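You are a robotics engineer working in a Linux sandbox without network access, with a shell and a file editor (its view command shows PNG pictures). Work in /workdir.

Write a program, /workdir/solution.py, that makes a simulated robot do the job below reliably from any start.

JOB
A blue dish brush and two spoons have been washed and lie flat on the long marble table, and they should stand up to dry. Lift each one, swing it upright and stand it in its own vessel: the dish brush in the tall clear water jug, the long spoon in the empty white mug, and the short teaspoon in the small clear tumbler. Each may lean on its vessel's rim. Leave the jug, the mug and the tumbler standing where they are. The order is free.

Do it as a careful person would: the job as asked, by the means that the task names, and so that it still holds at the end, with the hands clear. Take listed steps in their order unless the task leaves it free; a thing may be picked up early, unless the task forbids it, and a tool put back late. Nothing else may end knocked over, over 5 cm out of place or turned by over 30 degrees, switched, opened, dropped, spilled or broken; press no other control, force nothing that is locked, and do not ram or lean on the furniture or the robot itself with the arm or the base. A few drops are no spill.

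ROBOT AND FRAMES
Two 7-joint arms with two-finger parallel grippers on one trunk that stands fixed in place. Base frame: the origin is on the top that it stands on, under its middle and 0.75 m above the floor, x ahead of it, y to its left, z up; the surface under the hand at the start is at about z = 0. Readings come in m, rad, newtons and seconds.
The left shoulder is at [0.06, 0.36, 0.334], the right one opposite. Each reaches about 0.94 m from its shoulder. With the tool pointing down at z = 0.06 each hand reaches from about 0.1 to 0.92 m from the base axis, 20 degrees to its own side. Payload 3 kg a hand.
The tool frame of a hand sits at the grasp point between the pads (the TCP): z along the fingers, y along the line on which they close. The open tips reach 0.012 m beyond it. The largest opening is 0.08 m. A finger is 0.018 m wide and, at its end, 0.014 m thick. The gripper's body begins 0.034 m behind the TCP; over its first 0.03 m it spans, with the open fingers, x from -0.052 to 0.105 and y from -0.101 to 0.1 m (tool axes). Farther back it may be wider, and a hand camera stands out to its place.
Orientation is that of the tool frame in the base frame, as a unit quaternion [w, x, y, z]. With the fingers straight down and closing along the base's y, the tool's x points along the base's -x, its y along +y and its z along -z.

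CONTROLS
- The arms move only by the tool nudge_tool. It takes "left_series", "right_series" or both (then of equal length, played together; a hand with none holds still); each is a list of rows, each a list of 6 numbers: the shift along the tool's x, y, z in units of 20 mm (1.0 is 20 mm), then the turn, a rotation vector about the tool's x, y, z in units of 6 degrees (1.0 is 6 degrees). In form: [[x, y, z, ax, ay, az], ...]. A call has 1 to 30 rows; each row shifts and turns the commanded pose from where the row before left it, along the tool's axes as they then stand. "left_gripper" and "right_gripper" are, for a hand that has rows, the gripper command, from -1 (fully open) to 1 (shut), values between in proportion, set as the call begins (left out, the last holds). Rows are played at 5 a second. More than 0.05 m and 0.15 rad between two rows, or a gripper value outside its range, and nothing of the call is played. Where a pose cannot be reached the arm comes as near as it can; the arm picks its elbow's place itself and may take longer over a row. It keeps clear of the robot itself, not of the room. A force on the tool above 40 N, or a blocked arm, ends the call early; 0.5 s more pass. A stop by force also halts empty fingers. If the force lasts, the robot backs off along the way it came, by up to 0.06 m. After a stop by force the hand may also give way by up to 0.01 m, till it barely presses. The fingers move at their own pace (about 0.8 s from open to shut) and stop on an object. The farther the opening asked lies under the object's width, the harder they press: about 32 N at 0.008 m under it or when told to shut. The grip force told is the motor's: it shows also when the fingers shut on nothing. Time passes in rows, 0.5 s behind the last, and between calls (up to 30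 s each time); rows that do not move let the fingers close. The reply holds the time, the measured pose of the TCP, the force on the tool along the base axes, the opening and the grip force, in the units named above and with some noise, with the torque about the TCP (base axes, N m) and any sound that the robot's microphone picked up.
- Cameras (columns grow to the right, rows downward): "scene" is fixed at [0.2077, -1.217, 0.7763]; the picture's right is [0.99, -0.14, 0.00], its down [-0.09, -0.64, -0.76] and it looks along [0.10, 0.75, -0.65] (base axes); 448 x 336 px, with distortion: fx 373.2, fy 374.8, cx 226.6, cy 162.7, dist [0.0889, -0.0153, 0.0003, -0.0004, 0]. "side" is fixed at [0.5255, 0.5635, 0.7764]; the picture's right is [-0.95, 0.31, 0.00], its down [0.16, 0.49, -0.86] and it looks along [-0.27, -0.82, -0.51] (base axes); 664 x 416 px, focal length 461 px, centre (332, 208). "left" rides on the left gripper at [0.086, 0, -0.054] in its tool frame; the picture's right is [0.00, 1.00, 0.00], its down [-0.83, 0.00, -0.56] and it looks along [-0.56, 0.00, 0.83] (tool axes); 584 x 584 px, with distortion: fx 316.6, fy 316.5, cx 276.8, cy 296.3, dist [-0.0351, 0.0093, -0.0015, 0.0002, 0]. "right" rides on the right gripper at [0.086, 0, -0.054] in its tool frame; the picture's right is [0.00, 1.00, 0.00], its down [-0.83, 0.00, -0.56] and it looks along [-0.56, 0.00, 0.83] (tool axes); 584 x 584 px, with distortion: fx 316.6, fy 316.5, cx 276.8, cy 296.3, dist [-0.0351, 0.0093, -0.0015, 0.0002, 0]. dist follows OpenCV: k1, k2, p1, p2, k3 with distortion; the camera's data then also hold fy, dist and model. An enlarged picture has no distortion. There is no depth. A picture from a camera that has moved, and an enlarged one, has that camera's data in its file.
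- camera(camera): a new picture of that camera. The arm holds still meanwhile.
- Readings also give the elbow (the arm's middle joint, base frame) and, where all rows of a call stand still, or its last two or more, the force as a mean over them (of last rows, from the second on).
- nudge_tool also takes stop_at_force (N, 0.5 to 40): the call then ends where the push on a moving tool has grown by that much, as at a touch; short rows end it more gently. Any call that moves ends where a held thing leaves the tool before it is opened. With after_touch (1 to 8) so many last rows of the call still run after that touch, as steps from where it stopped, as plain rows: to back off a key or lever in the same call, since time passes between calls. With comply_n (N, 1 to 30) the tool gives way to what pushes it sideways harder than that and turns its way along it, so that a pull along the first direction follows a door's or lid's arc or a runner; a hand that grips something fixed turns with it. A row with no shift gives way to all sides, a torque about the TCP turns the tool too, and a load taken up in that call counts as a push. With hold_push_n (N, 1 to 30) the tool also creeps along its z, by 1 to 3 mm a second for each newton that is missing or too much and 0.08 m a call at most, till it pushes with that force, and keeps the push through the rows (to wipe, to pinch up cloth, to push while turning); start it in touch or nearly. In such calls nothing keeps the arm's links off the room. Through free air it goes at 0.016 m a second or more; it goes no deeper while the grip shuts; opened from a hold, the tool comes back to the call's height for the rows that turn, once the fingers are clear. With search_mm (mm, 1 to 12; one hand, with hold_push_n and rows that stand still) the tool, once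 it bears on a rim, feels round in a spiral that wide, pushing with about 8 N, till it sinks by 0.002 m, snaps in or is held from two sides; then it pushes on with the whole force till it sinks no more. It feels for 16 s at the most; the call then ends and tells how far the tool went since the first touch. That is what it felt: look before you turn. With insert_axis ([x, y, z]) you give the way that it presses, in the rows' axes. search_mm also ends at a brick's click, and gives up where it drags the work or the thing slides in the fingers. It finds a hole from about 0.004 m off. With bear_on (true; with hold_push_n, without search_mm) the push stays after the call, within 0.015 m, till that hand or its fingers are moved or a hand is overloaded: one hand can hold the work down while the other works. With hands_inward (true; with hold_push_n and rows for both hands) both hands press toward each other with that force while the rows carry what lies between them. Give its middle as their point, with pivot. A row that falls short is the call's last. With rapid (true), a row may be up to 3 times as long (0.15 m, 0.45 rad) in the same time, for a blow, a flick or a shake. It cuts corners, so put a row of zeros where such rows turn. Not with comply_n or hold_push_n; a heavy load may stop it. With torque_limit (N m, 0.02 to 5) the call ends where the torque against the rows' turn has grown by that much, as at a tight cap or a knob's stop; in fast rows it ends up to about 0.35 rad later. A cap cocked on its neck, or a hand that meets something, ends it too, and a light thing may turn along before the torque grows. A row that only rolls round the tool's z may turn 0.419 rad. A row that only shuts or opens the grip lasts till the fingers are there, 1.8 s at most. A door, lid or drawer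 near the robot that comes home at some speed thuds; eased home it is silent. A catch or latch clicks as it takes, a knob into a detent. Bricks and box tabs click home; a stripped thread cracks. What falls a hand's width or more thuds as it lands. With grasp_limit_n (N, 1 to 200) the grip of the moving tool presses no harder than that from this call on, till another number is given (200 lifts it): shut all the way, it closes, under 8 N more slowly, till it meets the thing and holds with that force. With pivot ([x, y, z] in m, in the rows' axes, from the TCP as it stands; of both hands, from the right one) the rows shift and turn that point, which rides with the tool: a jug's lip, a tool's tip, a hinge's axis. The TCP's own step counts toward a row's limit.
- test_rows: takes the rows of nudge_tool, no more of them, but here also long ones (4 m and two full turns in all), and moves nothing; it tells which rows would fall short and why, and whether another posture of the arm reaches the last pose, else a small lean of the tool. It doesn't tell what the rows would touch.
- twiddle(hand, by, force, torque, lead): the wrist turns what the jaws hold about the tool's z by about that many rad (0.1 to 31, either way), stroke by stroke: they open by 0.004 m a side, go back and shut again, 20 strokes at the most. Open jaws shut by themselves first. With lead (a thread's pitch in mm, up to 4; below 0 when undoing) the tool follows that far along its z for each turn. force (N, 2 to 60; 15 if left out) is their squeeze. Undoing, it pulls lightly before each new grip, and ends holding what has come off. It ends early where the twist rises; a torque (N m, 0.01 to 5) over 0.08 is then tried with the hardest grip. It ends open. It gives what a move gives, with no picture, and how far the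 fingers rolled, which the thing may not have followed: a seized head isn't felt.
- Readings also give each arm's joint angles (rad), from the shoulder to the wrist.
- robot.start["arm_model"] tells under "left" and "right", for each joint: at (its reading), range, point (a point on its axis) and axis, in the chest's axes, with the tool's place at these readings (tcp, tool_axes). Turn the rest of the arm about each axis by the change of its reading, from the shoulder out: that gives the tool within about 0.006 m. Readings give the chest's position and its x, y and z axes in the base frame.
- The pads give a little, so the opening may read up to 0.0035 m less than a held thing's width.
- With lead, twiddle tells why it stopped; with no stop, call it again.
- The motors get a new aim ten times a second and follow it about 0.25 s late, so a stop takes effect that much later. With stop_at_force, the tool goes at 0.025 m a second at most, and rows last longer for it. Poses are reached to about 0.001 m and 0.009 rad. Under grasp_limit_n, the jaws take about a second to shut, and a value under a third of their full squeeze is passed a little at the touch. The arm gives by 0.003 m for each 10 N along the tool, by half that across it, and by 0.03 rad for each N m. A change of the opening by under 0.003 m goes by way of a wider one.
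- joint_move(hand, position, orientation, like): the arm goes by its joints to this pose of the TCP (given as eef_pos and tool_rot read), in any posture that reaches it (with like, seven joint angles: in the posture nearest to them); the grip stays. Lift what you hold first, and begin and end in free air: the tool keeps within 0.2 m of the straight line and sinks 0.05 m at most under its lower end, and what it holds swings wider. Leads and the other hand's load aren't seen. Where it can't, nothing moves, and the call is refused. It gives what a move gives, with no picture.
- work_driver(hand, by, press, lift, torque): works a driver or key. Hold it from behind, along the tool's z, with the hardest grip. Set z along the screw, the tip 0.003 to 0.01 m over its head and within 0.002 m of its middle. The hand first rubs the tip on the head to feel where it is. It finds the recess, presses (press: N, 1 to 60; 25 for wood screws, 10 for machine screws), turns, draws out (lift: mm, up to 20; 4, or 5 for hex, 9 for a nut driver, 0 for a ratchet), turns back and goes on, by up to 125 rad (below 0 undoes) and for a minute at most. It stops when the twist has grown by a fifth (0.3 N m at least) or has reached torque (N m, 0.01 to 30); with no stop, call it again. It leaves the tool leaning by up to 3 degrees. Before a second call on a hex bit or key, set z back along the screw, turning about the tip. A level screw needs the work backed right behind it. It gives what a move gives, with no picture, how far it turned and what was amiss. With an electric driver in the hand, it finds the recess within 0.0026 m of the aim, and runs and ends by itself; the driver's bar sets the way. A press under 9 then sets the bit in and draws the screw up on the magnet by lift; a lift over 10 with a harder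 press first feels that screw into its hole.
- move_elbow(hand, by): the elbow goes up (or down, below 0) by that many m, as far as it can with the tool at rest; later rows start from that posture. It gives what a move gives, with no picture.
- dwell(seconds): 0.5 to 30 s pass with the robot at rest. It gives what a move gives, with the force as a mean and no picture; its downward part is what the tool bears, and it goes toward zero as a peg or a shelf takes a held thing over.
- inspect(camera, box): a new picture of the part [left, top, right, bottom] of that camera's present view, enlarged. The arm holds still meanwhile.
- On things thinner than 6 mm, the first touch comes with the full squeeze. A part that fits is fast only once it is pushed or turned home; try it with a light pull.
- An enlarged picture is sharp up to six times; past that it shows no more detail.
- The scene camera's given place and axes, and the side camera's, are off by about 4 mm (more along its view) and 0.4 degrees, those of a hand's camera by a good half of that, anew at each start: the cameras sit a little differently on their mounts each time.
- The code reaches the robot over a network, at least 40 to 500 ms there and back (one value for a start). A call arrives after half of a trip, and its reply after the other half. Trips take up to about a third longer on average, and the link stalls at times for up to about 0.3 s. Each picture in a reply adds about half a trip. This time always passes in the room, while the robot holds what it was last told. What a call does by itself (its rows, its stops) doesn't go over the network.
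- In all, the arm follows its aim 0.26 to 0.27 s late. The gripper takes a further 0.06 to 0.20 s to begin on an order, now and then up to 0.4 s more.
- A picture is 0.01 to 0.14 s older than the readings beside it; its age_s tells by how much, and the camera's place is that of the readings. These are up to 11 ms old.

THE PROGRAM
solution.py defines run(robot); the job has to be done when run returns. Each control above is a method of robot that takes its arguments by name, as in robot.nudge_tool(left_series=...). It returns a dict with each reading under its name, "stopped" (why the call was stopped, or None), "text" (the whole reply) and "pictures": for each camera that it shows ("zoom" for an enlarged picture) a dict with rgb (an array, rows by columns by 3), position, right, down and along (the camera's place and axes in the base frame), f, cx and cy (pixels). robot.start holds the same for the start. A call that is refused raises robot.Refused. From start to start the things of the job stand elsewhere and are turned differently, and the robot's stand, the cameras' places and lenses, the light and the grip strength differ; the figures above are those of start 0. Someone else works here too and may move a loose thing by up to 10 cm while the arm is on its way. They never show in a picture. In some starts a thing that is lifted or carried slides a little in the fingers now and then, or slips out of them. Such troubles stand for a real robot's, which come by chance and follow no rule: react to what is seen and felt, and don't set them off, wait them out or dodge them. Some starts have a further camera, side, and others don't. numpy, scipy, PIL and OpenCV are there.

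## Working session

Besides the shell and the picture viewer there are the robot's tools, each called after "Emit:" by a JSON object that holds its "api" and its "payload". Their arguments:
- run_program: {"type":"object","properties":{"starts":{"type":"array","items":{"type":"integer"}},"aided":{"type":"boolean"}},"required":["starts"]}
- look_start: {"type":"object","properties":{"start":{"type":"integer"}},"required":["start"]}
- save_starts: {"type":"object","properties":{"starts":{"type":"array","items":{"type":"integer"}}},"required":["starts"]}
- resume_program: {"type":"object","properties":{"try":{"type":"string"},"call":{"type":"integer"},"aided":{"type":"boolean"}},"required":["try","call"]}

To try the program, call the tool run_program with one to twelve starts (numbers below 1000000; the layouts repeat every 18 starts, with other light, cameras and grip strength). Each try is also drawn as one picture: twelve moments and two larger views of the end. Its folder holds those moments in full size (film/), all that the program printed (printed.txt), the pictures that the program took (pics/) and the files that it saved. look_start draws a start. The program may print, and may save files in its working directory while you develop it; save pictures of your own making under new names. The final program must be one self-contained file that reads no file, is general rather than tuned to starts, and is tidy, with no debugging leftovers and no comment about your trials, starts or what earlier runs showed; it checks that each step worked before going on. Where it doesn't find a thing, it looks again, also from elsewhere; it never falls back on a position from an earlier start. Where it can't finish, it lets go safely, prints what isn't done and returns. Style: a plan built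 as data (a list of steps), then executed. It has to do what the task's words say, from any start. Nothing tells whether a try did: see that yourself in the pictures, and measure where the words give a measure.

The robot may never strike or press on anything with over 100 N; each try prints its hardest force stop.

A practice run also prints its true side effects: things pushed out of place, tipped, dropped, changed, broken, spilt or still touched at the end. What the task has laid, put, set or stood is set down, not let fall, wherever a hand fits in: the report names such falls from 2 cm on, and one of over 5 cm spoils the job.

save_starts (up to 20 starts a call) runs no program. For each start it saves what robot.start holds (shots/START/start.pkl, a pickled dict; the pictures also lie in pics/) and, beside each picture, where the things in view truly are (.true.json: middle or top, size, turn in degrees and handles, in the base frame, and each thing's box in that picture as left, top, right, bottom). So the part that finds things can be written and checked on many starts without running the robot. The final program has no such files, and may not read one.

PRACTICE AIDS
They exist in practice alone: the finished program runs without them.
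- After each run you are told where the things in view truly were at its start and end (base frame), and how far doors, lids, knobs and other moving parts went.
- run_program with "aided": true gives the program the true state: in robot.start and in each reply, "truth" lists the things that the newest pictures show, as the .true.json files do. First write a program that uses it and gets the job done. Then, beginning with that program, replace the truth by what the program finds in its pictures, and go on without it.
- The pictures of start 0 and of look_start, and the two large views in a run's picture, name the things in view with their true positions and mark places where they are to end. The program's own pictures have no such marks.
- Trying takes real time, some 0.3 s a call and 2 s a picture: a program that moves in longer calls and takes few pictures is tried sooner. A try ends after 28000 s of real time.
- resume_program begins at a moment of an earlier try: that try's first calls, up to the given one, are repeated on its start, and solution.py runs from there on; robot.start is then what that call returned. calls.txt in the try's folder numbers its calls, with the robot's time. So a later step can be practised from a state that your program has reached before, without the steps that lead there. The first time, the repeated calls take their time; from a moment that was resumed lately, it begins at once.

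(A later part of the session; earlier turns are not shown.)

```bash
cd /workdir; cat src/job.py src/main.py
```

```text
# ---------------------------------------------------------------- the job
FOLDED = np.array([0, -0.7, 0, 2.25, 0, 1.55, 0])


class Job:
    """What is known of the things, and the steps that change it."""

    def __init__(self, robot):
        self.rig, self.eyes = Rig(robot), Eyes(robot)
        self.table, self.clutter = None, []
        self.spots, self.stood = {}, {}
        self.arm = self.main = None
        self.parks, self.hold, self.refused, self.retreat = {}, None, [], []

    # ------------------------------------------------------------ space
    def solids(self, without=None):
        found = [solid for name, spot in self.spots.items() if name != without for solid in solids_of(name, spot)]
        return found + self.clutter + list(self.stood.values())

    def space(self, arm=None, without=None, width=None, load=None, steep=None):
        arm = arm or self.arm
        other = self.rig.q(OTHER[arm]) if arm == self.arm else self.parks[OTHER[arm]]
        width = self.rig.width(arm) if width is None else width
        return Space(arm, self.rig.q(arm), other, self.table.bounds, self.solids(without), width, load, steep)

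    def choose_parks(self):
        work = self.table.place([0, -0.25])
        self.main = min(OTHER, key=lambda arm: np.linalg.norm(SHOULDER * MIRROR[arm] - work))
        for arm in OTHER:
            q = FOLDED + np.outer(np.linspace(-2.6, 2.6, 27), np.eye(7)[0])
            self.arm = arm
            places = ball_places(arm, q, BALLS[BALLS[:, 0] >= 2])[..., :2]
            apart = np.min([np.linalg.norm(places - point[:2], axis=-1) for point in (work, 0 * UP)], (0, 2)) - 0.02 * np.abs(q[:, 0]) + 1
            self.parks[arm] = q[np.argmax(np.where(self.space().gap(q, TRAVEL) > 0, apart, 0))]

    def use(self, arm):
        """Makes this the working arm, with the other one folded away."""
        self.arm = OTHER[arm]
        if np.abs(self.rig.q(self.arm) - self.parks[self.arm]).max() > 0.2:
            self.rig.travel(self.space(), self.parks[self.arm])
        self.arm = arm

    # ------------------------------------------------------------ looking
    def look(self):
        return self.eyes.sight(self.rig.picture(self.arm), self.arm, self.rig.state)

    def seen_from(self, q, cells):
        """How well the hand camera sees each cell of the table in each posture."""
        axes, origins = link_frames(self.arm, q)
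        eye = origins[:, 7] + axes[:, 7] @ CAMERA_PLACE
        ray = cells - eye[:, None]
        local, far = ray @ (axes[:, 7] @ CAMERA_AXES), np.linalg.norm(ray, axis=-1)
        across, down = local[..., 0] / np.maximum(local[..., 2], 1e-3), local[..., 1] / np.maximum(local[..., 2], 1e-3)
        inside = (np.abs(across) < 0.78) & (down > -0.8) & (down < np.where(np.abs(across) < 0.25, 0.55, 0.2))
        arms = [np.c_[ball_places(OTHER[self.arm], self.rig.q(OTHER[self.arm]), BALLS)[0], BALLS[:, 4]], BASES]
        own = BALLS[BALLS[:, 0] <= 4]
        for k, places in enumerate(ball_places(self.arm, q, own)):
            balls = np.vstack(arms + [np.c_[places, own[:, 4]]])
            offset = balls[:, :3] - eye[k]
            along = np.clip(unit(ray[k]) @ offset.T, 0, far[k][:, None])
            inside[k] &= (dot(offset, offset) - 2 * along * (unit(ray[k]) @ offset.T) + along ** 2 > balls[:, 3] ** 2).all(1)
        return inside * np.clip((0.8 - far) / 0.3, 0, 1) * np.clip(4 * (-ray[..., 2] / far - 0.6), 0, 1)

    def go_and_look(self, cells, need):
        """Takes the hand camera to where it sees most of the cells that need a look, and lessens their need."""
        rng, count = self.rig.rng, 500
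        target = cells[rng.choice(len(cells), count, p=need / need.sum())]
        eye = target + np.c_[rng.normal(0, 0.09, (count, 2)), rng.uniform(0.34, 0.5, count)]
        rot, pos = camera_pose(eye, target + np.c_[rng.normal(0, 0.06, (count, 2)), np.zeros(count)], heading(rng.uniform(0, 2 * np.pi, count)))
        q = postures(self.arm, rot, pos, ROLLS).reshape(count, -1, 7)
        effort = np.where(slack(q) > 0.2, np.linalg.norm(q - self.rig.q(self.arm), axis=-1), np.inf)
        q, effort = q[np.arange(count), effort.argmin(1)], effort.min(1)
        keep = np.argsort(effort)[:min(250, np.isfinite(effort).sum())]
        keep = keep[self.space().gap(q[keep], TRAVEL) > 0]
        if not len(keep):
            raise Setback('no place to look from')
        seen = self.seen_from(q[keep], cells)
        best = np.argmax(seen @ need / (1 + 0.12 * effort[keep]))
        self.rig.travel(self.space(), q[keep[best]])
        need *= 1 - 0.7 * seen[best]
        return self.look()

    def survey(self):
        """Finds the table, the things of the job and what else stands in the way."""
        sights = [self.eyes.sight(picture, camera, self.rig.state) for camera, picture in self.rig.state['pictures'].items()]
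        self.table = find_table(sights)
        self.clutter = [block(self.table.place([0.18, 0]), 0.24, 0, Table.HALF - [0.18, 0])]
        self.choose_parks()
        self.use(self.main)
        note('table', self.table.centre, self.main, self.parks)
        cells = self.table.cells(0.05)
        need = np.interp(self.table.local(cells)[:, 1], [0.1, 0.35], [1, 0.1])
        for count in range(6):
            sights.append(self.go_and_look(cells, need))
        self.table = find_table(sights)
        self.clutter = self.eyes.boxes(sights, self.table) + [block(self.table.place([0.16, 0.5]), 0.27, 0, (0.22, 0.22))]
        note('table', self.table.centre, self.clutter)
        for name in [*UTENSILS, *VESSELS]:
            self.spots[name] = self.eyes.find(name, sights, self.table)

    def search(self, name):
        """Looks for a thing anew, first round where it last was."""
        cells = self.table.cells(0.04)
        last = self.spots[name].centre
        need = 0.01 + np.exp(-np.linalg.norm(cells - last, axis=1) ** 2 / 0.03)
        sights = [self.go_and_look(cells, need) for _ in range(2)]
        self.spots[name] = self.eyes.find(name, sights, self.table)

    def recheck(self, name, tolerance):
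        """Looks at a thing from where the hand is; it has to be where it was."""
        old, new = self.spots[name], self.eyes.refind(name, self.look(), self.spots[name])
        if new is None or np.linalg.norm(new.centre - old.centre) > tolerance or (name in UTENSILS and np.cos(new.yaw - old.yaw) < 0.985):
            self.spots[name] = new or old
            raise Setback(f'the {name} is not where it was', None if new else name)
        self.spots[name] = new
        return compose(lying(new), inverse(lying(old)))

    # ------------------------------------------------------------ planning
    def untried(self, paths):
        """Extra costs that steer off the grasps that have failed."""
        ends = np.array([np.r_[path[4][1], 0.05 * path[4][0].ravel()] for path in paths])
        return sum((4.0 * (np.linalg.norm(ends - failed, axis=1) < 0.008) for failed in self.refused), np.zeros(len(paths)))

    def placing_ways(self, arm, name, vessel, hold, q=None):
        options = list(placings(name, VESSELS[vessel], self.spots[vessel].centre, self.table.bounds))
        paths = [placing_path(hold, VESSELS[vessel], stance, Spot(self.spots[vessel].centre, yaw)) for stance, yaw, _ in options]
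        space = self.space(arm, name, UTENSILS[name].opening)
        space.q = space.q if q is None else q
        return [(way, *options[way.index][:2]) for way in clear_ways(space, paths, CLOSE, np.array([option[2] for option in options]))]

    def able_arms(self, name, vessel):
        hold = hanging(name, UTENSILS[name].grips[0], UTENSILS[name].droop)
        return [arm for arm in (self.main, OTHER[self.main]) if self.placing_ways(arm, name, vessel, hold)]

    def lifting_way(self, arms, name, spot, margin):
        paths, grasps, costs = lifting_paths(name, spot)
        for arm in arms:
            ways = clear_ways(self.space(arm, name, UTENSILS[name].opening), paths, margin, costs + self.untried(paths), 10)
            if ways:
                return arm, ways[0], grasps[ways[0].index]
        return None

    def free_spots(self, arms, name):
        """Spots near a utensil where it would lie clear of everything, best first, with their costs."""
        here, solids = self.spots[name], self.solids(name)
        moves = [0 * UP] + [far * heading(way) for far in (0.04, 0.08, 0.12, 0.17, 0.23) for way in np.radians(np.arange(0, 360, 30))]
        spots = [Spot(here.centre + move, here.yaw + turn) for move in moves for turn in np.radians(np.arange(-150, 151, 25))]
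        costs = np.array([8 * np.linalg.norm(spot.centre - here.centre) + 0.7 * abs(spot.yaw - here.yaw) for spot in spots])
        points = np.array([spot.centre + np.outer(sections(name, 7)[0][:, 0], heading(spot.yaw)) for spot in spots])
        clear = np.min([block_distance(points, solid) - 0.025 for solid in solids] + [self.table.inset(points) - 0.04]
                       + [rod_distance(points + 0.09 * UP, a, b) - radius - 0.025 for a, b, radius in FEET + MAST[2:]], (0, 2))
        hold = hold_of(name, lifting_grasps(name)[0], 0.0)
        paths = [[shifted(compose(lying(spot), hold), high * UP) for high in (0, 0.07, 0.14)] for spot in spots]
        room = room_along(self.space(arms[0], name), paths, CLOSE)
        costs += 40 * np.clip(0.03 - clear, 0, 0.03) + 8 * (room < 0.004) + 100 * np.clip(-room, 0, 0.05)
        return [(spots[i], costs[i]) for i in np.argsort(costs) if clear[i] > 0]

    def shifting_way(self, arms, name):
        """A grasp anywhere on a utensil, and a low carry to a spot from which it can be lifted."""
        here, grasps = self.spots[name], shifting_grasps(name)
        poses = [compose(lying(here), hold_of(name, grasp, grasp.skew)) for grasp in grasps]
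        starts = []
        for arm in (self.main, OTHER[self.main]):
            for width in (0.034, 0.046, 0.062):
                space = self.space(arm, name, width)
                chosen = [i for i, grasp in enumerate(grasps) if width - 0.016 * (width > 0.04) - (width < 0.04) < opening_for(name, grasp) <= width]
                if chosen:
                    room = room_along(space, [[poses[i]] for i in chosen], CLOSE)
                    chosen = [(i, away) for i, gap in zip(chosen, room) if gap > 0 for away in approaches(poses[i][0])]
                    paths = [[shifted(poses[i], share * away) for share in (1, 0.75, 0.5, 0.25, 0)] for i, away in chosen]
                    costs = np.array([grasps[i].cost + 0.5 * bool(away[:2].any()) for i, away in chosen])
                    if paths:
                        starts += [(way.cost + 2 * (arm != self.main), arm, width, way, grasps[chosen[way.index][0]])
                                   for way in clear_ways(space, paths, CLOSE, costs + self.untried(paths), 400)]
        starts.sort(key=lambda start: start[0])
        best, targets = None, []
        for spot, cost in self.free_spots(arms, name)[:150]:
            if len(targets) < 30:
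                targets.append((spot, cost + 5 * (self.lifting_way(arms[:1], name, spot, 0.014) is None)))
        distinct = list({(arm, grasp, np.round(way.first[2:5:2] / 1.5).tobytes()): (cost, arm, width, way, grasp)
                         for cost, arm, width, way, grasp in starts[::-1]}.values())
        for cost, arm, width, way, grasp in sorted(distinct, key=lambda start: start[0])[:60]:
            if best and cost + min(extra for _, extra in targets) > best[0]:
                break
            for spot, extra in sorted(targets, key=lambda target: target[1]):
                if best and cost + extra > best[0]:
                    break
                carry = self.carry(self.space(arm, name, width), name, way, grasp, spot)
                if carry:
                    best = cost + extra, arm, width, way, grasp, carry, spot
        return best and best[1:]

    def carry(self, space, name, way, grasp, spot):
        """Tool poses that skim a gripped utensil over to the spot and leave it there, if all is clear."""
        start, hold = way.poses[-1], hold_of(name, grasp, 0.0)
        end = compose(lying(spot), hold)
        line = [shifted(pose, SKIM * UP) for pose in blend(start, end, 8)]
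        poses = line + [end, shifted(end, 0.5 * HOVER * UP), shifted(end, 1.5 * HOVER * UP)]
        points = np.array([pos + sections(name, 7)[0] @ rot.T for rot, pos in (compose(pose, inverse(hold)) for pose in line)])
        gaps = [block_distance(points, solid) for solid in space.solids] + [rod_distance(points, *MAST[3][:2]) - MAST[3][2]]
        if np.min(gaps + [self.table.inset(points) + 0.03]) < 0.02 or room_along(space, [poses], CLOSE)[0] < 0:
            return None
        track = [way.last[None]]
        for rot, pos in poses:
            track.append(follow(space.arm, track[-1], rot[None], pos[None]))
            if not slack(track[-1])[0] > 0.12 or np.abs(track[-1] - track[-2]).max() > 0.6:
                return None
        return poses if space.gap(np.concatenate(track), CLOSE).min() > 0 else None

    # ------------------------------------------------------------ handling
    def move(self, poses, step=0.02, **options):
        stopped = self.rig.slide(self.arm, poses, step, **options)
        if stopped:
            raise Setback(f'the {self.arm} hand did not get through: {stopped}')

    def feel_down(self, pose, early, late):
        """Lowers the tool to this pose and on till it touches; tells how far above the pose that was, or None."""
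        if not self.rig.slide(self.arm, [shifted(pose, early * UP)], 0.005, stop_at_force=3):
            if not self.rig.slide(self.arm, [shifted(pose, -late * UP)], 0.0015, stop_at_force=2.5):
                return None
        return self.rig.pose(self.arm)[1][2] - pose[1][2]

    def take(self, arm, name, way, width, onward=()):
        """Goes down to a lying utensil and grips it; tells by how much the planned poses have to be moved."""
        self.use(arm)
        self.rig.grip(arm, width)
        self.rig.travel(self.space(), way.first)
        self.refused.append(np.r_[way.poses[4][1], 0.05 * way.poses[4][0].ravel()])
        self.retreat = []
        if not self.rig.reaches(arm, [*way.poses, *onward]):
            raise Setback(f'the {arm} hand cannot reach the {name} that way')
        hover = next(k for k, pose in enumerate(way.poses) if pose[1][2] < way.poses[-1][1][2] + HOVER + 0.001)
        self.move(way.poses[1:hover + 1] or way.poses[:1])
        self.retreat = way.poses[hover::-1]
        change = self.recheck(name, 0.015)
        poses = [compose(change, pose) for pose in way.poses]
        self.retreat = poses[-2::-1]
        self.move([poses[-2]], 0.01, stop_at_force=4) if poses[-2][1][2] > poses[-1][1][2] + 0.02 else None
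        last = poses[-1]
        self.move([shifted(last, unit(poses[-2][1] - last[1]) * 0.01)], 0.005, stop_at_force=3)
        lowest = last[1][2] - 0.012 * abs(last[0][2, 2]) - 0.009 * abs(last[0][2, 0])
        touch = self.feel_down(last, 0.004, 0.003 if lowest < 0.001 else 0)
        if touch is not None and touch > 0.0025:
            raise Setback(f'the fingers came down on something beside the {name}', name)
        self.recheck(name, 0.008)
        self.rig.grip(arm, 0)
        if self.rig.width(arm) < 0.0006:
            raise Setback(f'the fingers shut beside the {name}', name)
        self.refused.pop()
        return poses

    def check_grip(self, name):
        if self.rig.width(self.arm) < 0.0006:
            self.hold = None
            raise Setback(f'the {name} slipped out of the fingers', name)

    def shift(self, arms, name):
        found = self.shifting_way(arms, name)
        if not found:
            raise Setback(f'there is no room to grip the {name}')
        arm, width, way, grasp, carry, spot = found
        note('shift', arm, name, grasp, spot, way.cost)
        self.take(arm, name, way, width, carry[:9:2])
        self.retreat = []
        self.move([shifted(self.rig.aim[arm], SKIM * UP), *carry[:-2]], 0.012)
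        self.retreat = carry[-2:]
        self.check_grip(name)
        self.spots[name] = spot
        self.let_go(width)
        self.recheck(name, 0.04)

    def let_go(self, width):
        self.rig.grip(self.arm, width)
        self.hold, poses, self.retreat = None, self.retreat, []
        self.move(poses, 0.015) if poses else None

    def lift(self, name, vessel):
        """Grips a utensil near its handle's end, after shifting it to where there is room, and lets it swing down."""
        arms = self.able_arms(name, vessel)
        if not arms:
            raise Setback(f'neither hand can get over the {vessel}')
        for _ in range(3):
            found = self.lifting_way(arms, name, self.spots[name], CLOSE)
            if found and found[1].cost < 9:
                break
            self.shift(arms, name)
        else:
            raise Setback(f'there is no room to lift the {name}')
        arm, way, grasp = found
        note('lift', arm, name, grasp, way.cost)
        poses = self.take(arm, name, way, UTENSILS[name].opening)
        self.retreat = []
        self.hold = hanging(name, grasp.back, UTENSILS[name].droop)
        self.eyes.back = grasp.back
        self.move(poses[-2::-1], 0.012)
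        self.check_grip(name)
        self.measure_hold(name, self.look())

    def measure_hold(self, name, sight):
        hold = self.eyes.hold(name, sight, self.rig.pose(self.arm), self.hold)
        if hold is None:
            raise Setback(f'the {name} is not seen in the hand')
        self.hold = hold

    def bring(self, name, vessel):
        """Swings the held utensil upright and aims its tip at the middle of the vessel."""
        arm, stance = self.arm, None
        for _ in range(8):
            path = stance and placing_path(self.hold, VESSELS[vessel], stance, Spot(self.spots[vessel].centre, yaw))
            space = self.space(arm, name, UTENSILS[name].opening)
            off = path and np.linalg.norm(compose(self.rig.aim[arm], inverse(self.hold))[1] - compose(path[0], inverse(self.hold))[1])
            if path and off < 0.06 and room_along(space, [path], CLOSE / 2)[0] > 0 and self.rig.reaches(arm, path):
                note('off', off)
                self.move(path[:1])
                if off < 0.004:
                    self.path, self.stance = path, compose(lying(Spot(self.spots[vessel].centre, yaw)), stance[1])
                    return
            else:
                ways = self.placing_ways(arm, name, vessel, self.hold)
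                if not ways:
                    raise Setback(f'there is no room for the hand over the {vessel}')
                way, stance, yaw = ways[0]
                note('place', way.cost, way.first)
                steep = min(0.45, -self.rig.pose(arm)[0][2, 2], -way.poses[0][0][2, 2]) - 0.15
                self.rig.travel(self.space(arm, name, None, load_of(name, self.hold), steep), way.first)
            self.check_grip(name)
            sight = self.look()
            self.measure_hold(name, sight)
            spot = self.eyes.refind(vessel, sight, self.spots[vessel])
            self.spots[vessel] = spot
        raise Setback(f'the {name} does not keep its place in the hand')

    def lower(self, name, vessel):
        """Lets the held utensil down onto the vessel's floor."""
        self.retreat = self.path[:1]
        touch = self.feel_down(self.path[2], 0.012, 0.012)
        note('floor', touch)
        self.check_grip(name)
        self.look()
        if touch is None or touch > 0.02:
            raise Setback(f'the {name} did not meet the floor of the {vessel}')
        self.path = [shifted(pose, (touch + 0.001) * UP) for pose in self.path]

    def release(self, name, vessel):
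        """Leans the utensil toward the rim and leaves it there."""
        self.move(self.path[2:3])
        self.rig.slide(self.arm, self.path[3:4], 0.005, stop_at_force=3)
        self.retreat = self.path[4:]
        del self.spots[name]
        self.stood[name] = stood_solid(name, VESSELS[vessel], self.spots[vessel].centre)
        self.let_go(UTENSILS[name].opening)
        self.look()

    def recover(self, name, lost):
        if self.hold is not None:
            raise RuntimeError('held')
        self.let_go(max(self.rig.width(self.arm), UTENSILS[name].opening))
        if lost:
            self.search(lost)


PLAN = [(name, vessel, (Job.lift, Job.bring, Job.lower, Job.release))
        for name, vessel in (('spoon', 'mug'), ('dish brush', 'water jug'), ('teaspoon', 'tumbler'))]


def run(robot):
    job = Job(spy(robot))
    job.survey()
    pending = [(*task, 5) for task in PLAN]
    while pending:
        name, vessel, steps, tries = pending.pop(0)
        try:
            for step in steps:
                note('--', step.__name__, name); LOG['task'] = name
                step(job, name, vessel)
        except Setback as setback:
            print('setback:', setback.args[0])
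            job.recover(name, (*setback.args, None)[1])
            if tries > 1:
                pending.append((name, vessel, steps, tries - 1))
            else:
                print('NOT DONE', name)
```

```bash
cd /workdir; cat src/kin.py src/cam.py src/body.py
```

```text
from collections import namedtuple

import cv2
import numpy as np
from scipy.spatial.transform import Rotation

# ---------------------------------------------------------------- kinematics
# The right arm is modelled; the left one is its mirror image.
SHOULDER = np.array([0.06, -0.36, 0.334])
MIRROR = {'left': np.array([1., -1, 1]), 'right': np.ones(3)}
UPPER, FORE, CRANK, WRIST, HAND = 0.316, 0.384, 0.0825, 0.088, 0.207
LINKS = [(0, 0, 0), (0, 0, -1), (0, UPPER, 1), (CRANK, 0, 1), (-CRANK, FORE, -1), (0, 0, 1), (WRIST, 0, 1)]
SIGN = np.array([1, 1, 1, -1, 1, -1, 1.])
ZERO = np.array([0, 0, 0, 0, 0, np.pi, 0])
LOW = np.array([-2.862, -1.727, -2.862, 0.105, -2.862, -0.575, -3.647])
HIGH = np.array([2.862, 1.727, 2.862, 3.036, 2.862, 3.124, 2.076])


def unit(v):
    v = np.asarray(v, float)
    return v / (np.linalg.norm(v, axis=-1, keepdims=True) + 1e-12)


def dot(a, b):
    return (a * b).sum(-1)


def link_frames(arm, q):
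    """Axes (n, 8, 3, 3) and origins (n, 8, 3) of the seven links and the tool."""
    angle = np.atleast_2d(q) * SIGN + ZERO
    n = len(angle)
    x, y, z = (np.tile(e, (n, 1)) for e in np.eye(3))
    p = np.tile(SHOULDER, (n, 1))
    axes, origins = np.empty((n, 8, 3, 3)), np.empty((n, 8, 3))
    for i, (a, d, twist) in enumerate(LINKS):
        if twist:
            y, z = twist * z, -twist * y
        p = p + a * x + d * z
        c, s = np.cos(angle[:, i:i + 1]), np.sin(angle[:, i:i + 1])
        x, y = c * x + s * y, c * y - s * x
        axes[:, i], origins[:, i] = np.stack([x, y, z], -1), p
    axes[:, 7], origins[:, 7] = np.stack([-x, -y, z], -1) * MIRROR[arm], p + HAND * z
    return axes * MIRROR[arm][:, None], origins * MIRROR[arm]


def tool_pose(arm, q):
    axes, origins = link_frames(arm, q)
    return axes[0, 7], origins[0, 7]


def postures(arm, rot, pos, rolls):
    """Joint angles (n, m, 4, 7) for n tool poses and m last-joint angles; NaN where there are none."""
    rot = np.reshape(rot, (-1, 1, 1, 3, 3)) * np.outer(MIRROR[arm], MIRROR[arm])
    pos = np.reshape(pos, (-1, 1, 1, 3)) * MIRROR[arm]
    rolls = np.broadcast_to(rolls, (len(rot), np.shape(rolls)[-1]))[:, :, None]
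    q7 = rolls
    c7, s7 = np.cos(q7)[..., None], np.sin(q7)[..., None]
    x7, y7, z7 = -rot[..., 0], -rot[..., 1], rot[..., 2]
    x6, z6 = c7 * x7 - s7 * y7, s7 * x7 + c7 * y7
    reach = pos - HAND * z7 - WRIST * x6 - SHOULDER
    upper, fore = np.hypot(UPPER, CRANK), np.hypot(FORE, CRANK)
    with np.errstate(invalid='ignore', divide='ignore'):
        inner = np.arccos((upper ** 2 + fore ** 2 - dot(reach, reach)) / (2 * upper * fore))
        q4 = inner + np.arctan2(UPPER, CRANK) + np.arctan2(FORE, CRANK) - 2 * np.pi
        c4, s4 = np.cos(q4), np.sin(q4)
        along, across = FORE + UPPER * c4 - CRANK * s4, CRANK * c4 + UPPER * s4 - CRANK
        u, v = dot(reach, x6), -dot(reach, z7)
        q6 = np.arctan2(u, v) + np.array([1, 1, -1, -1]) * np.arccos(along / np.hypot(u, v))
        c6, s6 = np.cos(q6)[..., None], np.sin(q6)[..., None]
        z5, x5 = s6 * x6 - c6 * z7, c6 * x6 + s6 * z7
        x4 = (reach - along[..., None] * z5) / across[..., None]
        z4 = np.cross(x4, z5)
        q5 = np.arctan2(-dot(x5, z4), dot(x5, x4))
        x3, z3 = c4[..., None] * x4 - s4[..., None] * z5, s4[..., None] * x4 + c4[..., None] * z5
        flip = np.array([1, -1, 1, -1])
        q1 = np.arctan2(flip * z3[..., 1], flip * z3[..., 0])
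        q2 = flip * np.arccos(np.clip(z3[..., 2], -1, 1))
        z2 = np.stack([-np.sin(q1), np.cos(q1), 0 * q1], -1)
        q3 = np.arctan2(dot(x3, z2), dot(x3, np.cross(z2, z3)))
        q = (np.stack(np.broadcast_arrays(q1, q2, q3, q4, q5, q6, q7), -1) - ZERO) * SIGN
        middle = (LOW + HIGH) / 2
        q = (q - middle + np.pi) % (2 * np.pi) - np.pi + middle
        q[~((q >= LOW) & (q <= HIGH)).all(-1)] = np.nan
    return q
def follow(arm, q, rot, pos):
    """The postures nearest to q (n, 7) that have these n tool poses; NaN where there is none nearby."""
    for _ in range(4):
        axes, origins = link_frames(arm, q)
        spin = axes[:, :7, :, 2] * SIGN[:, None] * MIRROR[arm][1]
        effect = np.concatenate([np.cross(spin, origins[:, 7:] - origins[:, :7]), 0.3 * spin], -1)
        miss = np.c_[pos - origins[:, 7], 0.15 * np.cross(axes[:, 7], rot, axis=1).sum(-1)]
        q = q + (effect @ np.linalg.solve(np.swapaxes(effect, 1, 2) @ effect + 1e-4 * np.eye(6), miss[..., None]))[..., 0]
    return np.where(np.abs(miss).max(-1, keepdims=True) < 0.001, q, np.nan)




# ---------------------------------------------------------------- cameras
class View:
    """One picture with the place and lens of its camera."""

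    def __init__(self, picture):
        self.rgb = np.asarray(picture['rgb'])
        self.eye = np.array(picture['position'], float)
        self.axes = Rotation.from_matrix(np.array([picture[k] for k in ('right', 'down', 'along')], float).T).as_matrix()
        self.focal = np.array([picture['f'], picture.get('fy', picture['f'])], float)
        self.centre = np.array([picture['cx'], picture['cy']], float)
        self.dist = np.array(picture.get('dist', np.zeros(5)), float)

    def project(self, points):
        local = (np.asarray(points) - self.eye) @ self.axes
        depth = np.maximum(local[..., 2], 1e-3)
        x, y = local[..., 0] / depth, local[..., 1] / depth
        k1, k2, p1, p2, k3 = self.dist
        r2 = np.minimum(x * x + y * y, 2.5)
        radial = 1 + r2 * (k1 + r2 * (k2 + r2 * k3))
        bent = np.stack([x * radial + 2 * p1 * x * y + p2 * (r2 + 2 * x * x),
                         y * radial + 2 * p2 * x * y + p1 * (r2 + 2 * y * y)], -1)
        return np.where(local[..., 2:] > 1e-3, np.clip(bent * self.focal + self.centre, -3e4, 3e4), -1e4)

    def rays(self, pixels):
        matrix = np.array([[self.focal[0], 0, self.centre[0]], [0, self.focal[1], self.centre[1]], [0, 0, 1]])
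        flat = cv2.undistortPoints(np.reshape(pixels, (-1, 1, 2)).astype(float), matrix, self.dist).reshape(-1, 2)
        return np.c_[flat, np.ones(len(flat))] @ self.axes.T

    def on_level(self, pixels, height):
        rays = self.rays(pixels)
        return self.eye + rays * ((height - self.eye[2]) / rays[:, 2:])


# ---------------------------------------------------------------- the robot's body and the room
def beads(link, start, end, radius, count=2):
    return [(link, *p, radius) for p in np.linspace(start, end, count)]


# Balls that fill the links and the hand: link, place in its frame, radius.
BALLS = np.array(
    beads(0, (0, -0.03, 0), (0, -0.075, 0), 0.058) + beads(0, (0, -0.04, -0.06), (0, -0.01, -0.11), 0.058)
    + beads(1, (0, 0, 0.03), (0, 0, 0.075), 0.058) + beads(1, (0, -0.06, 0.04), (0, -0.12, 0.005), 0.058)
    + beads(1, (0, -0.17, 0), (0, -0.22, 0), 0.06) + beads(2, (0.01, 0.005, -0.06), (0.05, 0.035, -0.03), 0.056)
    + beads(2, (0.0825, 0.02, 0), (0.0825, 0.06, 0), 0.057) + beads(3, (0, 0, 0.02), (0, 0, 0.06), 0.057)
    + beads(3, (-0.04, 0.03, 0.035), (-0.08, 0.065, 0), 0.057) + beads(4, (0, 0, -0.27), (0, 0.005, -0.22), 0.058)
    + beads(4, (0, 0.04, -0.185), (0, 0.04, -0.185), 0.05, 1) + beads(4, (0, 0.075, -0.145), (0, 0.09, -0.055), 0.036, 4)
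    + beads(4, (0, 0.035, 0), (0, 0.08, 0), 0.054) + beads(5, (0, 0, 0.005), (0.045, 0, 0.005), 0.053)
    + beads(5, (0.088, 0.04, 0), (0.088, -0.012, 0), 0.05) + beads(6, (0, 0, 0.06), (0, 0, 0.085), 0.048)
    + beads(6, (-0.015, -0.04, 0.08), (-0.013, -0.072, 0.086), 0.025)
    + beads(6, (0.015, -0.04, 0.08), (0.013, -0.072, 0.086), 0.025)
    + beads(7, (0, -0.082, -0.052), (0, 0.082, -0.052), 0.022, 9) + beads(7, (0, -0.075, -0.08), (0, 0.075, -0.08), 0.028, 7)
    + beads(7, (0, -0.068, -0.1), (0, 0.068, -0.1), 0.03, 5)
    + beads(7, (-0.035, -0.015, -0.07), (-0.035, 0.015, -0.07), 0.022)
    + beads(7, (-0.035, -0.015, -0.1), (-0.035, 0.015, -0.1), 0.022)
    + beads(7, (0.035, 0, -0.1), (0.07, 0, -0.075), 0.013, 3) + beads(7, (0.089, 0, -0.06), (0.089, 0, -0.06), 0.022, 1))
# Rods (one end, the other, radius): the mast with its foot and head, and what the arms keep out of round their feet.
MAST = [((0.007, 0, 0), (-0.163, 0, 0.81), 0.019), ((-0.163, 0, 0.81), (-0.163, 0, 1.1), 0.05),
        ((-0.1, 0, 0.088), (0.06, 0, 0.088), 0.03), ((0, 0, -0.1), (0, 0, 0.015), 0.045)]
FEET = [((0.062, y, 0.092), (-0.01, y, 0.087), 0.104) for y in (-0.36, 0.36)]
OTHER = {'left': 'right', 'right': 'left'}


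def finger_balls(width):
    return np.array([ball for side in (-1, 1) for ball in
                     beads(7, (0, side * (width / 2 + 0.007), 0.003), (0, side * (width / 2 + 0.015), -0.025), 0.0105, 3)])


def ball_places(arm, q, balls):
    axes, origins = link_frames(arm, q)
    link = balls[:, 0].astype(int)
    return sum(axes[..., k][:, link] * balls[:, k + 1, None] for k in range(3)) + origins[:, link]


def rod_distance(points, start, end):
    span, offset = np.subtract(end, start), points - start
    share = np.clip(offset @ span / (span @ span + 1e-12), 0, 1)
    return np.linalg.norm(offset - share[..., None] * span, axis=-1)


def cross_distance(first, second):
    square = dot(first, first)[..., None] + dot(second, second)[..., None, :] - 2 * first @ np.swapaxes(second, -1, -2)
    return np.sqrt(np.maximum(square, 0))


def block(centre, top, radius=0.0, half=(0.0, 0.0), yaw=0.0):
    """An upright solid on the table: a rectangle, grown by a radius."""
    return np.array([centre[0], centre[1], top, radius, half[0], half[1], yaw])


def block_distance(points, solid):
    x, y, top, radius, half_x, half_y, yaw = solid
    dx, dy = points[..., 0] - x, points[..., 1] - y
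    along = np.maximum(np.abs(dx * np.cos(yaw) + dy * np.sin(yaw)) - half_x, 0)
    across = np.maximum(np.abs(dy * np.cos(yaw) - dx * np.sin(yaw)) - half_y, 0)
    out, over = np.hypot(along, across) - radius, points[..., 2] - top
    return np.hypot(np.maximum(out, 0), np.maximum(over, 0)) + np.minimum(np.maximum(out, over), 0)


class Space:
    """Where one arm, with what it holds, may be. All gaps are in metres beyond the margin that is kept."""

    def __init__(self, arm, q, other_q, bounds, solids, width, load=None, steep=None):
        self.arm, self.q, self.bounds, self.solids, self.steep = arm, q, bounds, solids, steep
        parts = [BALLS, finger_balls(width)] + ([] if load is None else [np.c_[np.full(len(load), 7), load]])
        self.balls = np.vstack(parts)
        self.link, self.radius = self.balls[:, 0], self.balls[:, 4]
        self.tips = np.arange(len(self.balls)) >= len(BALLS)
        self.load = np.arange(len(self.balls)) >= len(BALLS) + len(parts[1])
        self.other = ball_places(OTHER[arm], other_q, BALLS)[0]

    def fixed_gap(self, places, which, margin):
        """Gap of some of the balls to all that stands still."""
        radius, hand = self.radius[which], self.link[which] == 7
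        near = np.where(hand, margin, np.where(self.link[which] >= 5, margin + 0.008, margin + 0.02))
        low, high = self.bounds
        gap = np.minimum(places - low, high - places)[..., :2].min(-1) - np.maximum(near, 0.015)
        gap = np.minimum(gap, high[2] - places[..., 2])
        gap = np.minimum(gap, places[..., 2] - np.where(self.tips[which], 3 * margin - 0.04, 2 * near - margin - 0.004))
        for solid in self.solids:
            gap = np.minimum(gap, block_distance(places, solid) - near)
        for start, end, thick in MAST:
            gap = np.minimum(gap, rod_distance(places, start, end) - thick - near + np.where(hand, 0.004, 0))
        free = (self.link[which] >= 2) & ~self.load[which]
        for start, end, thick in FEET:
            gap = np.minimum(gap, np.where(free, rod_distance(places, start, end) - thick - near + 0.008, 1))
        return (gap - radius).min(-1)

    def hand_gap(self, rot, pos, margin):
        which = self.link == 7
        places = np.einsum('nij,bj->nbi', rot, self.balls[which, 1:4]) + pos[:, None]
        return self.fixed_gap(places, which, margin)

    def gap(self, q, margin):
        places = ball_places(self.arm, q, self.balls)
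        gap = self.fixed_gap(places[:, self.link >= 1], self.link >= 1, margin)
        pairs = [(self.link <= 1, self.link >= 5, 0.03), ((self.link >= 2) & (self.link <= 4), self.link == 7, 0.012)]
        for first, second, keep in pairs:
            apart = cross_distance(places[:, first], places[:, second]) - self.radius[first, None] - self.radius[second]
            gap = np.minimum(gap, apart.min((1, 2)) - keep)
        apart = cross_distance(places, self.other) - self.radius[:, None] - BALLS[:, 4]
        gap = np.minimum(gap, apart.min((1, 2)) - 0.035)
        if self.steep is not None:
            gap = np.minimum(gap, 0.2 * (-link_frames(self.arm, q)[0][:, 7, 2, 2] - self.steep))
        return gap

    def route(self, start, goal, margin, rng):
        """Joint-space corners from start to goal, or None. The margin shrinks toward an end that lacks it."""
        ends = np.array([start, goal])
        lack = np.minimum(self.gap(ends, margin) - 0.004, 0)

        def clear_part(a, b):
            line = np.linspace(a, b, int(np.abs(a - b).max() / 0.035) + 2)
            closeness = np.clip(1.2 - np.linalg.norm(line[:, None] - ends, axis=-1) / 0.5, 0, 1)
            blocked = np.flatnonzero(self.gap(line, margin) < (lack * closeness).min(-1))
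            return line[:blocked[0] if len(blocked) else None], not len(blocked)

        def grow():
            trees = [([start], [-1]), ([goal], [-1])]
            for turn in range(900):
                spread = 0.25 + turn / 250
                aim = np.clip(start + rng.uniform() * (goal - start) + rng.normal(0, spread, 7), LOW + 0.08, HIGH - 0.08)
                for joining, (nodes, parents) in enumerate((trees[turn % 2], trees[1 - turn % 2])):
                    nearest = int(np.argmin(np.linalg.norm(np.array(nodes) - aim, axis=1)))
                    line, whole = clear_part(nodes[nearest], aim)
                    if not whole and len(line) < 4:
                        break
                    aim = line[-1 if whole else -2]
                    nodes.append(aim)
                    parents.append(nearest)
                    if whole and joining:
                        return trace(*trees[0])[::-1] + trace(*trees[1])[1:]
            return None

        def trace(nodes, parents):
            chain, index = [], len(nodes) - 1
            while index >= 0:
                chain.append(nodes[index])
                index = parents[index]
            return chain

        path = [start, goal] if clear_part(start, goal)[1] else grow()
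        for _ in range(60 if path and len(path) > 2 else 0):
            (i, u), (j, v) = (divmod(t, 1) for t in np.sort(rng.uniform(0, len(path) - 1, 2)))
            i, j = int(i), int(j)
            a, b = path[i] + u * (path[i + 1] - path[i]), path[j] + v * (path[j + 1] - path[j])
            if i < j and clear_part(a, b)[1]:
                path = path[:i + 1] + [a, b] + path[j + 1:]
        index = 0
        while path and index + 2 < len(path):
            if clear_part(path[index], path[index + 2])[1]:
                del path[index + 1]
            else:
                index += 1
        return path
```

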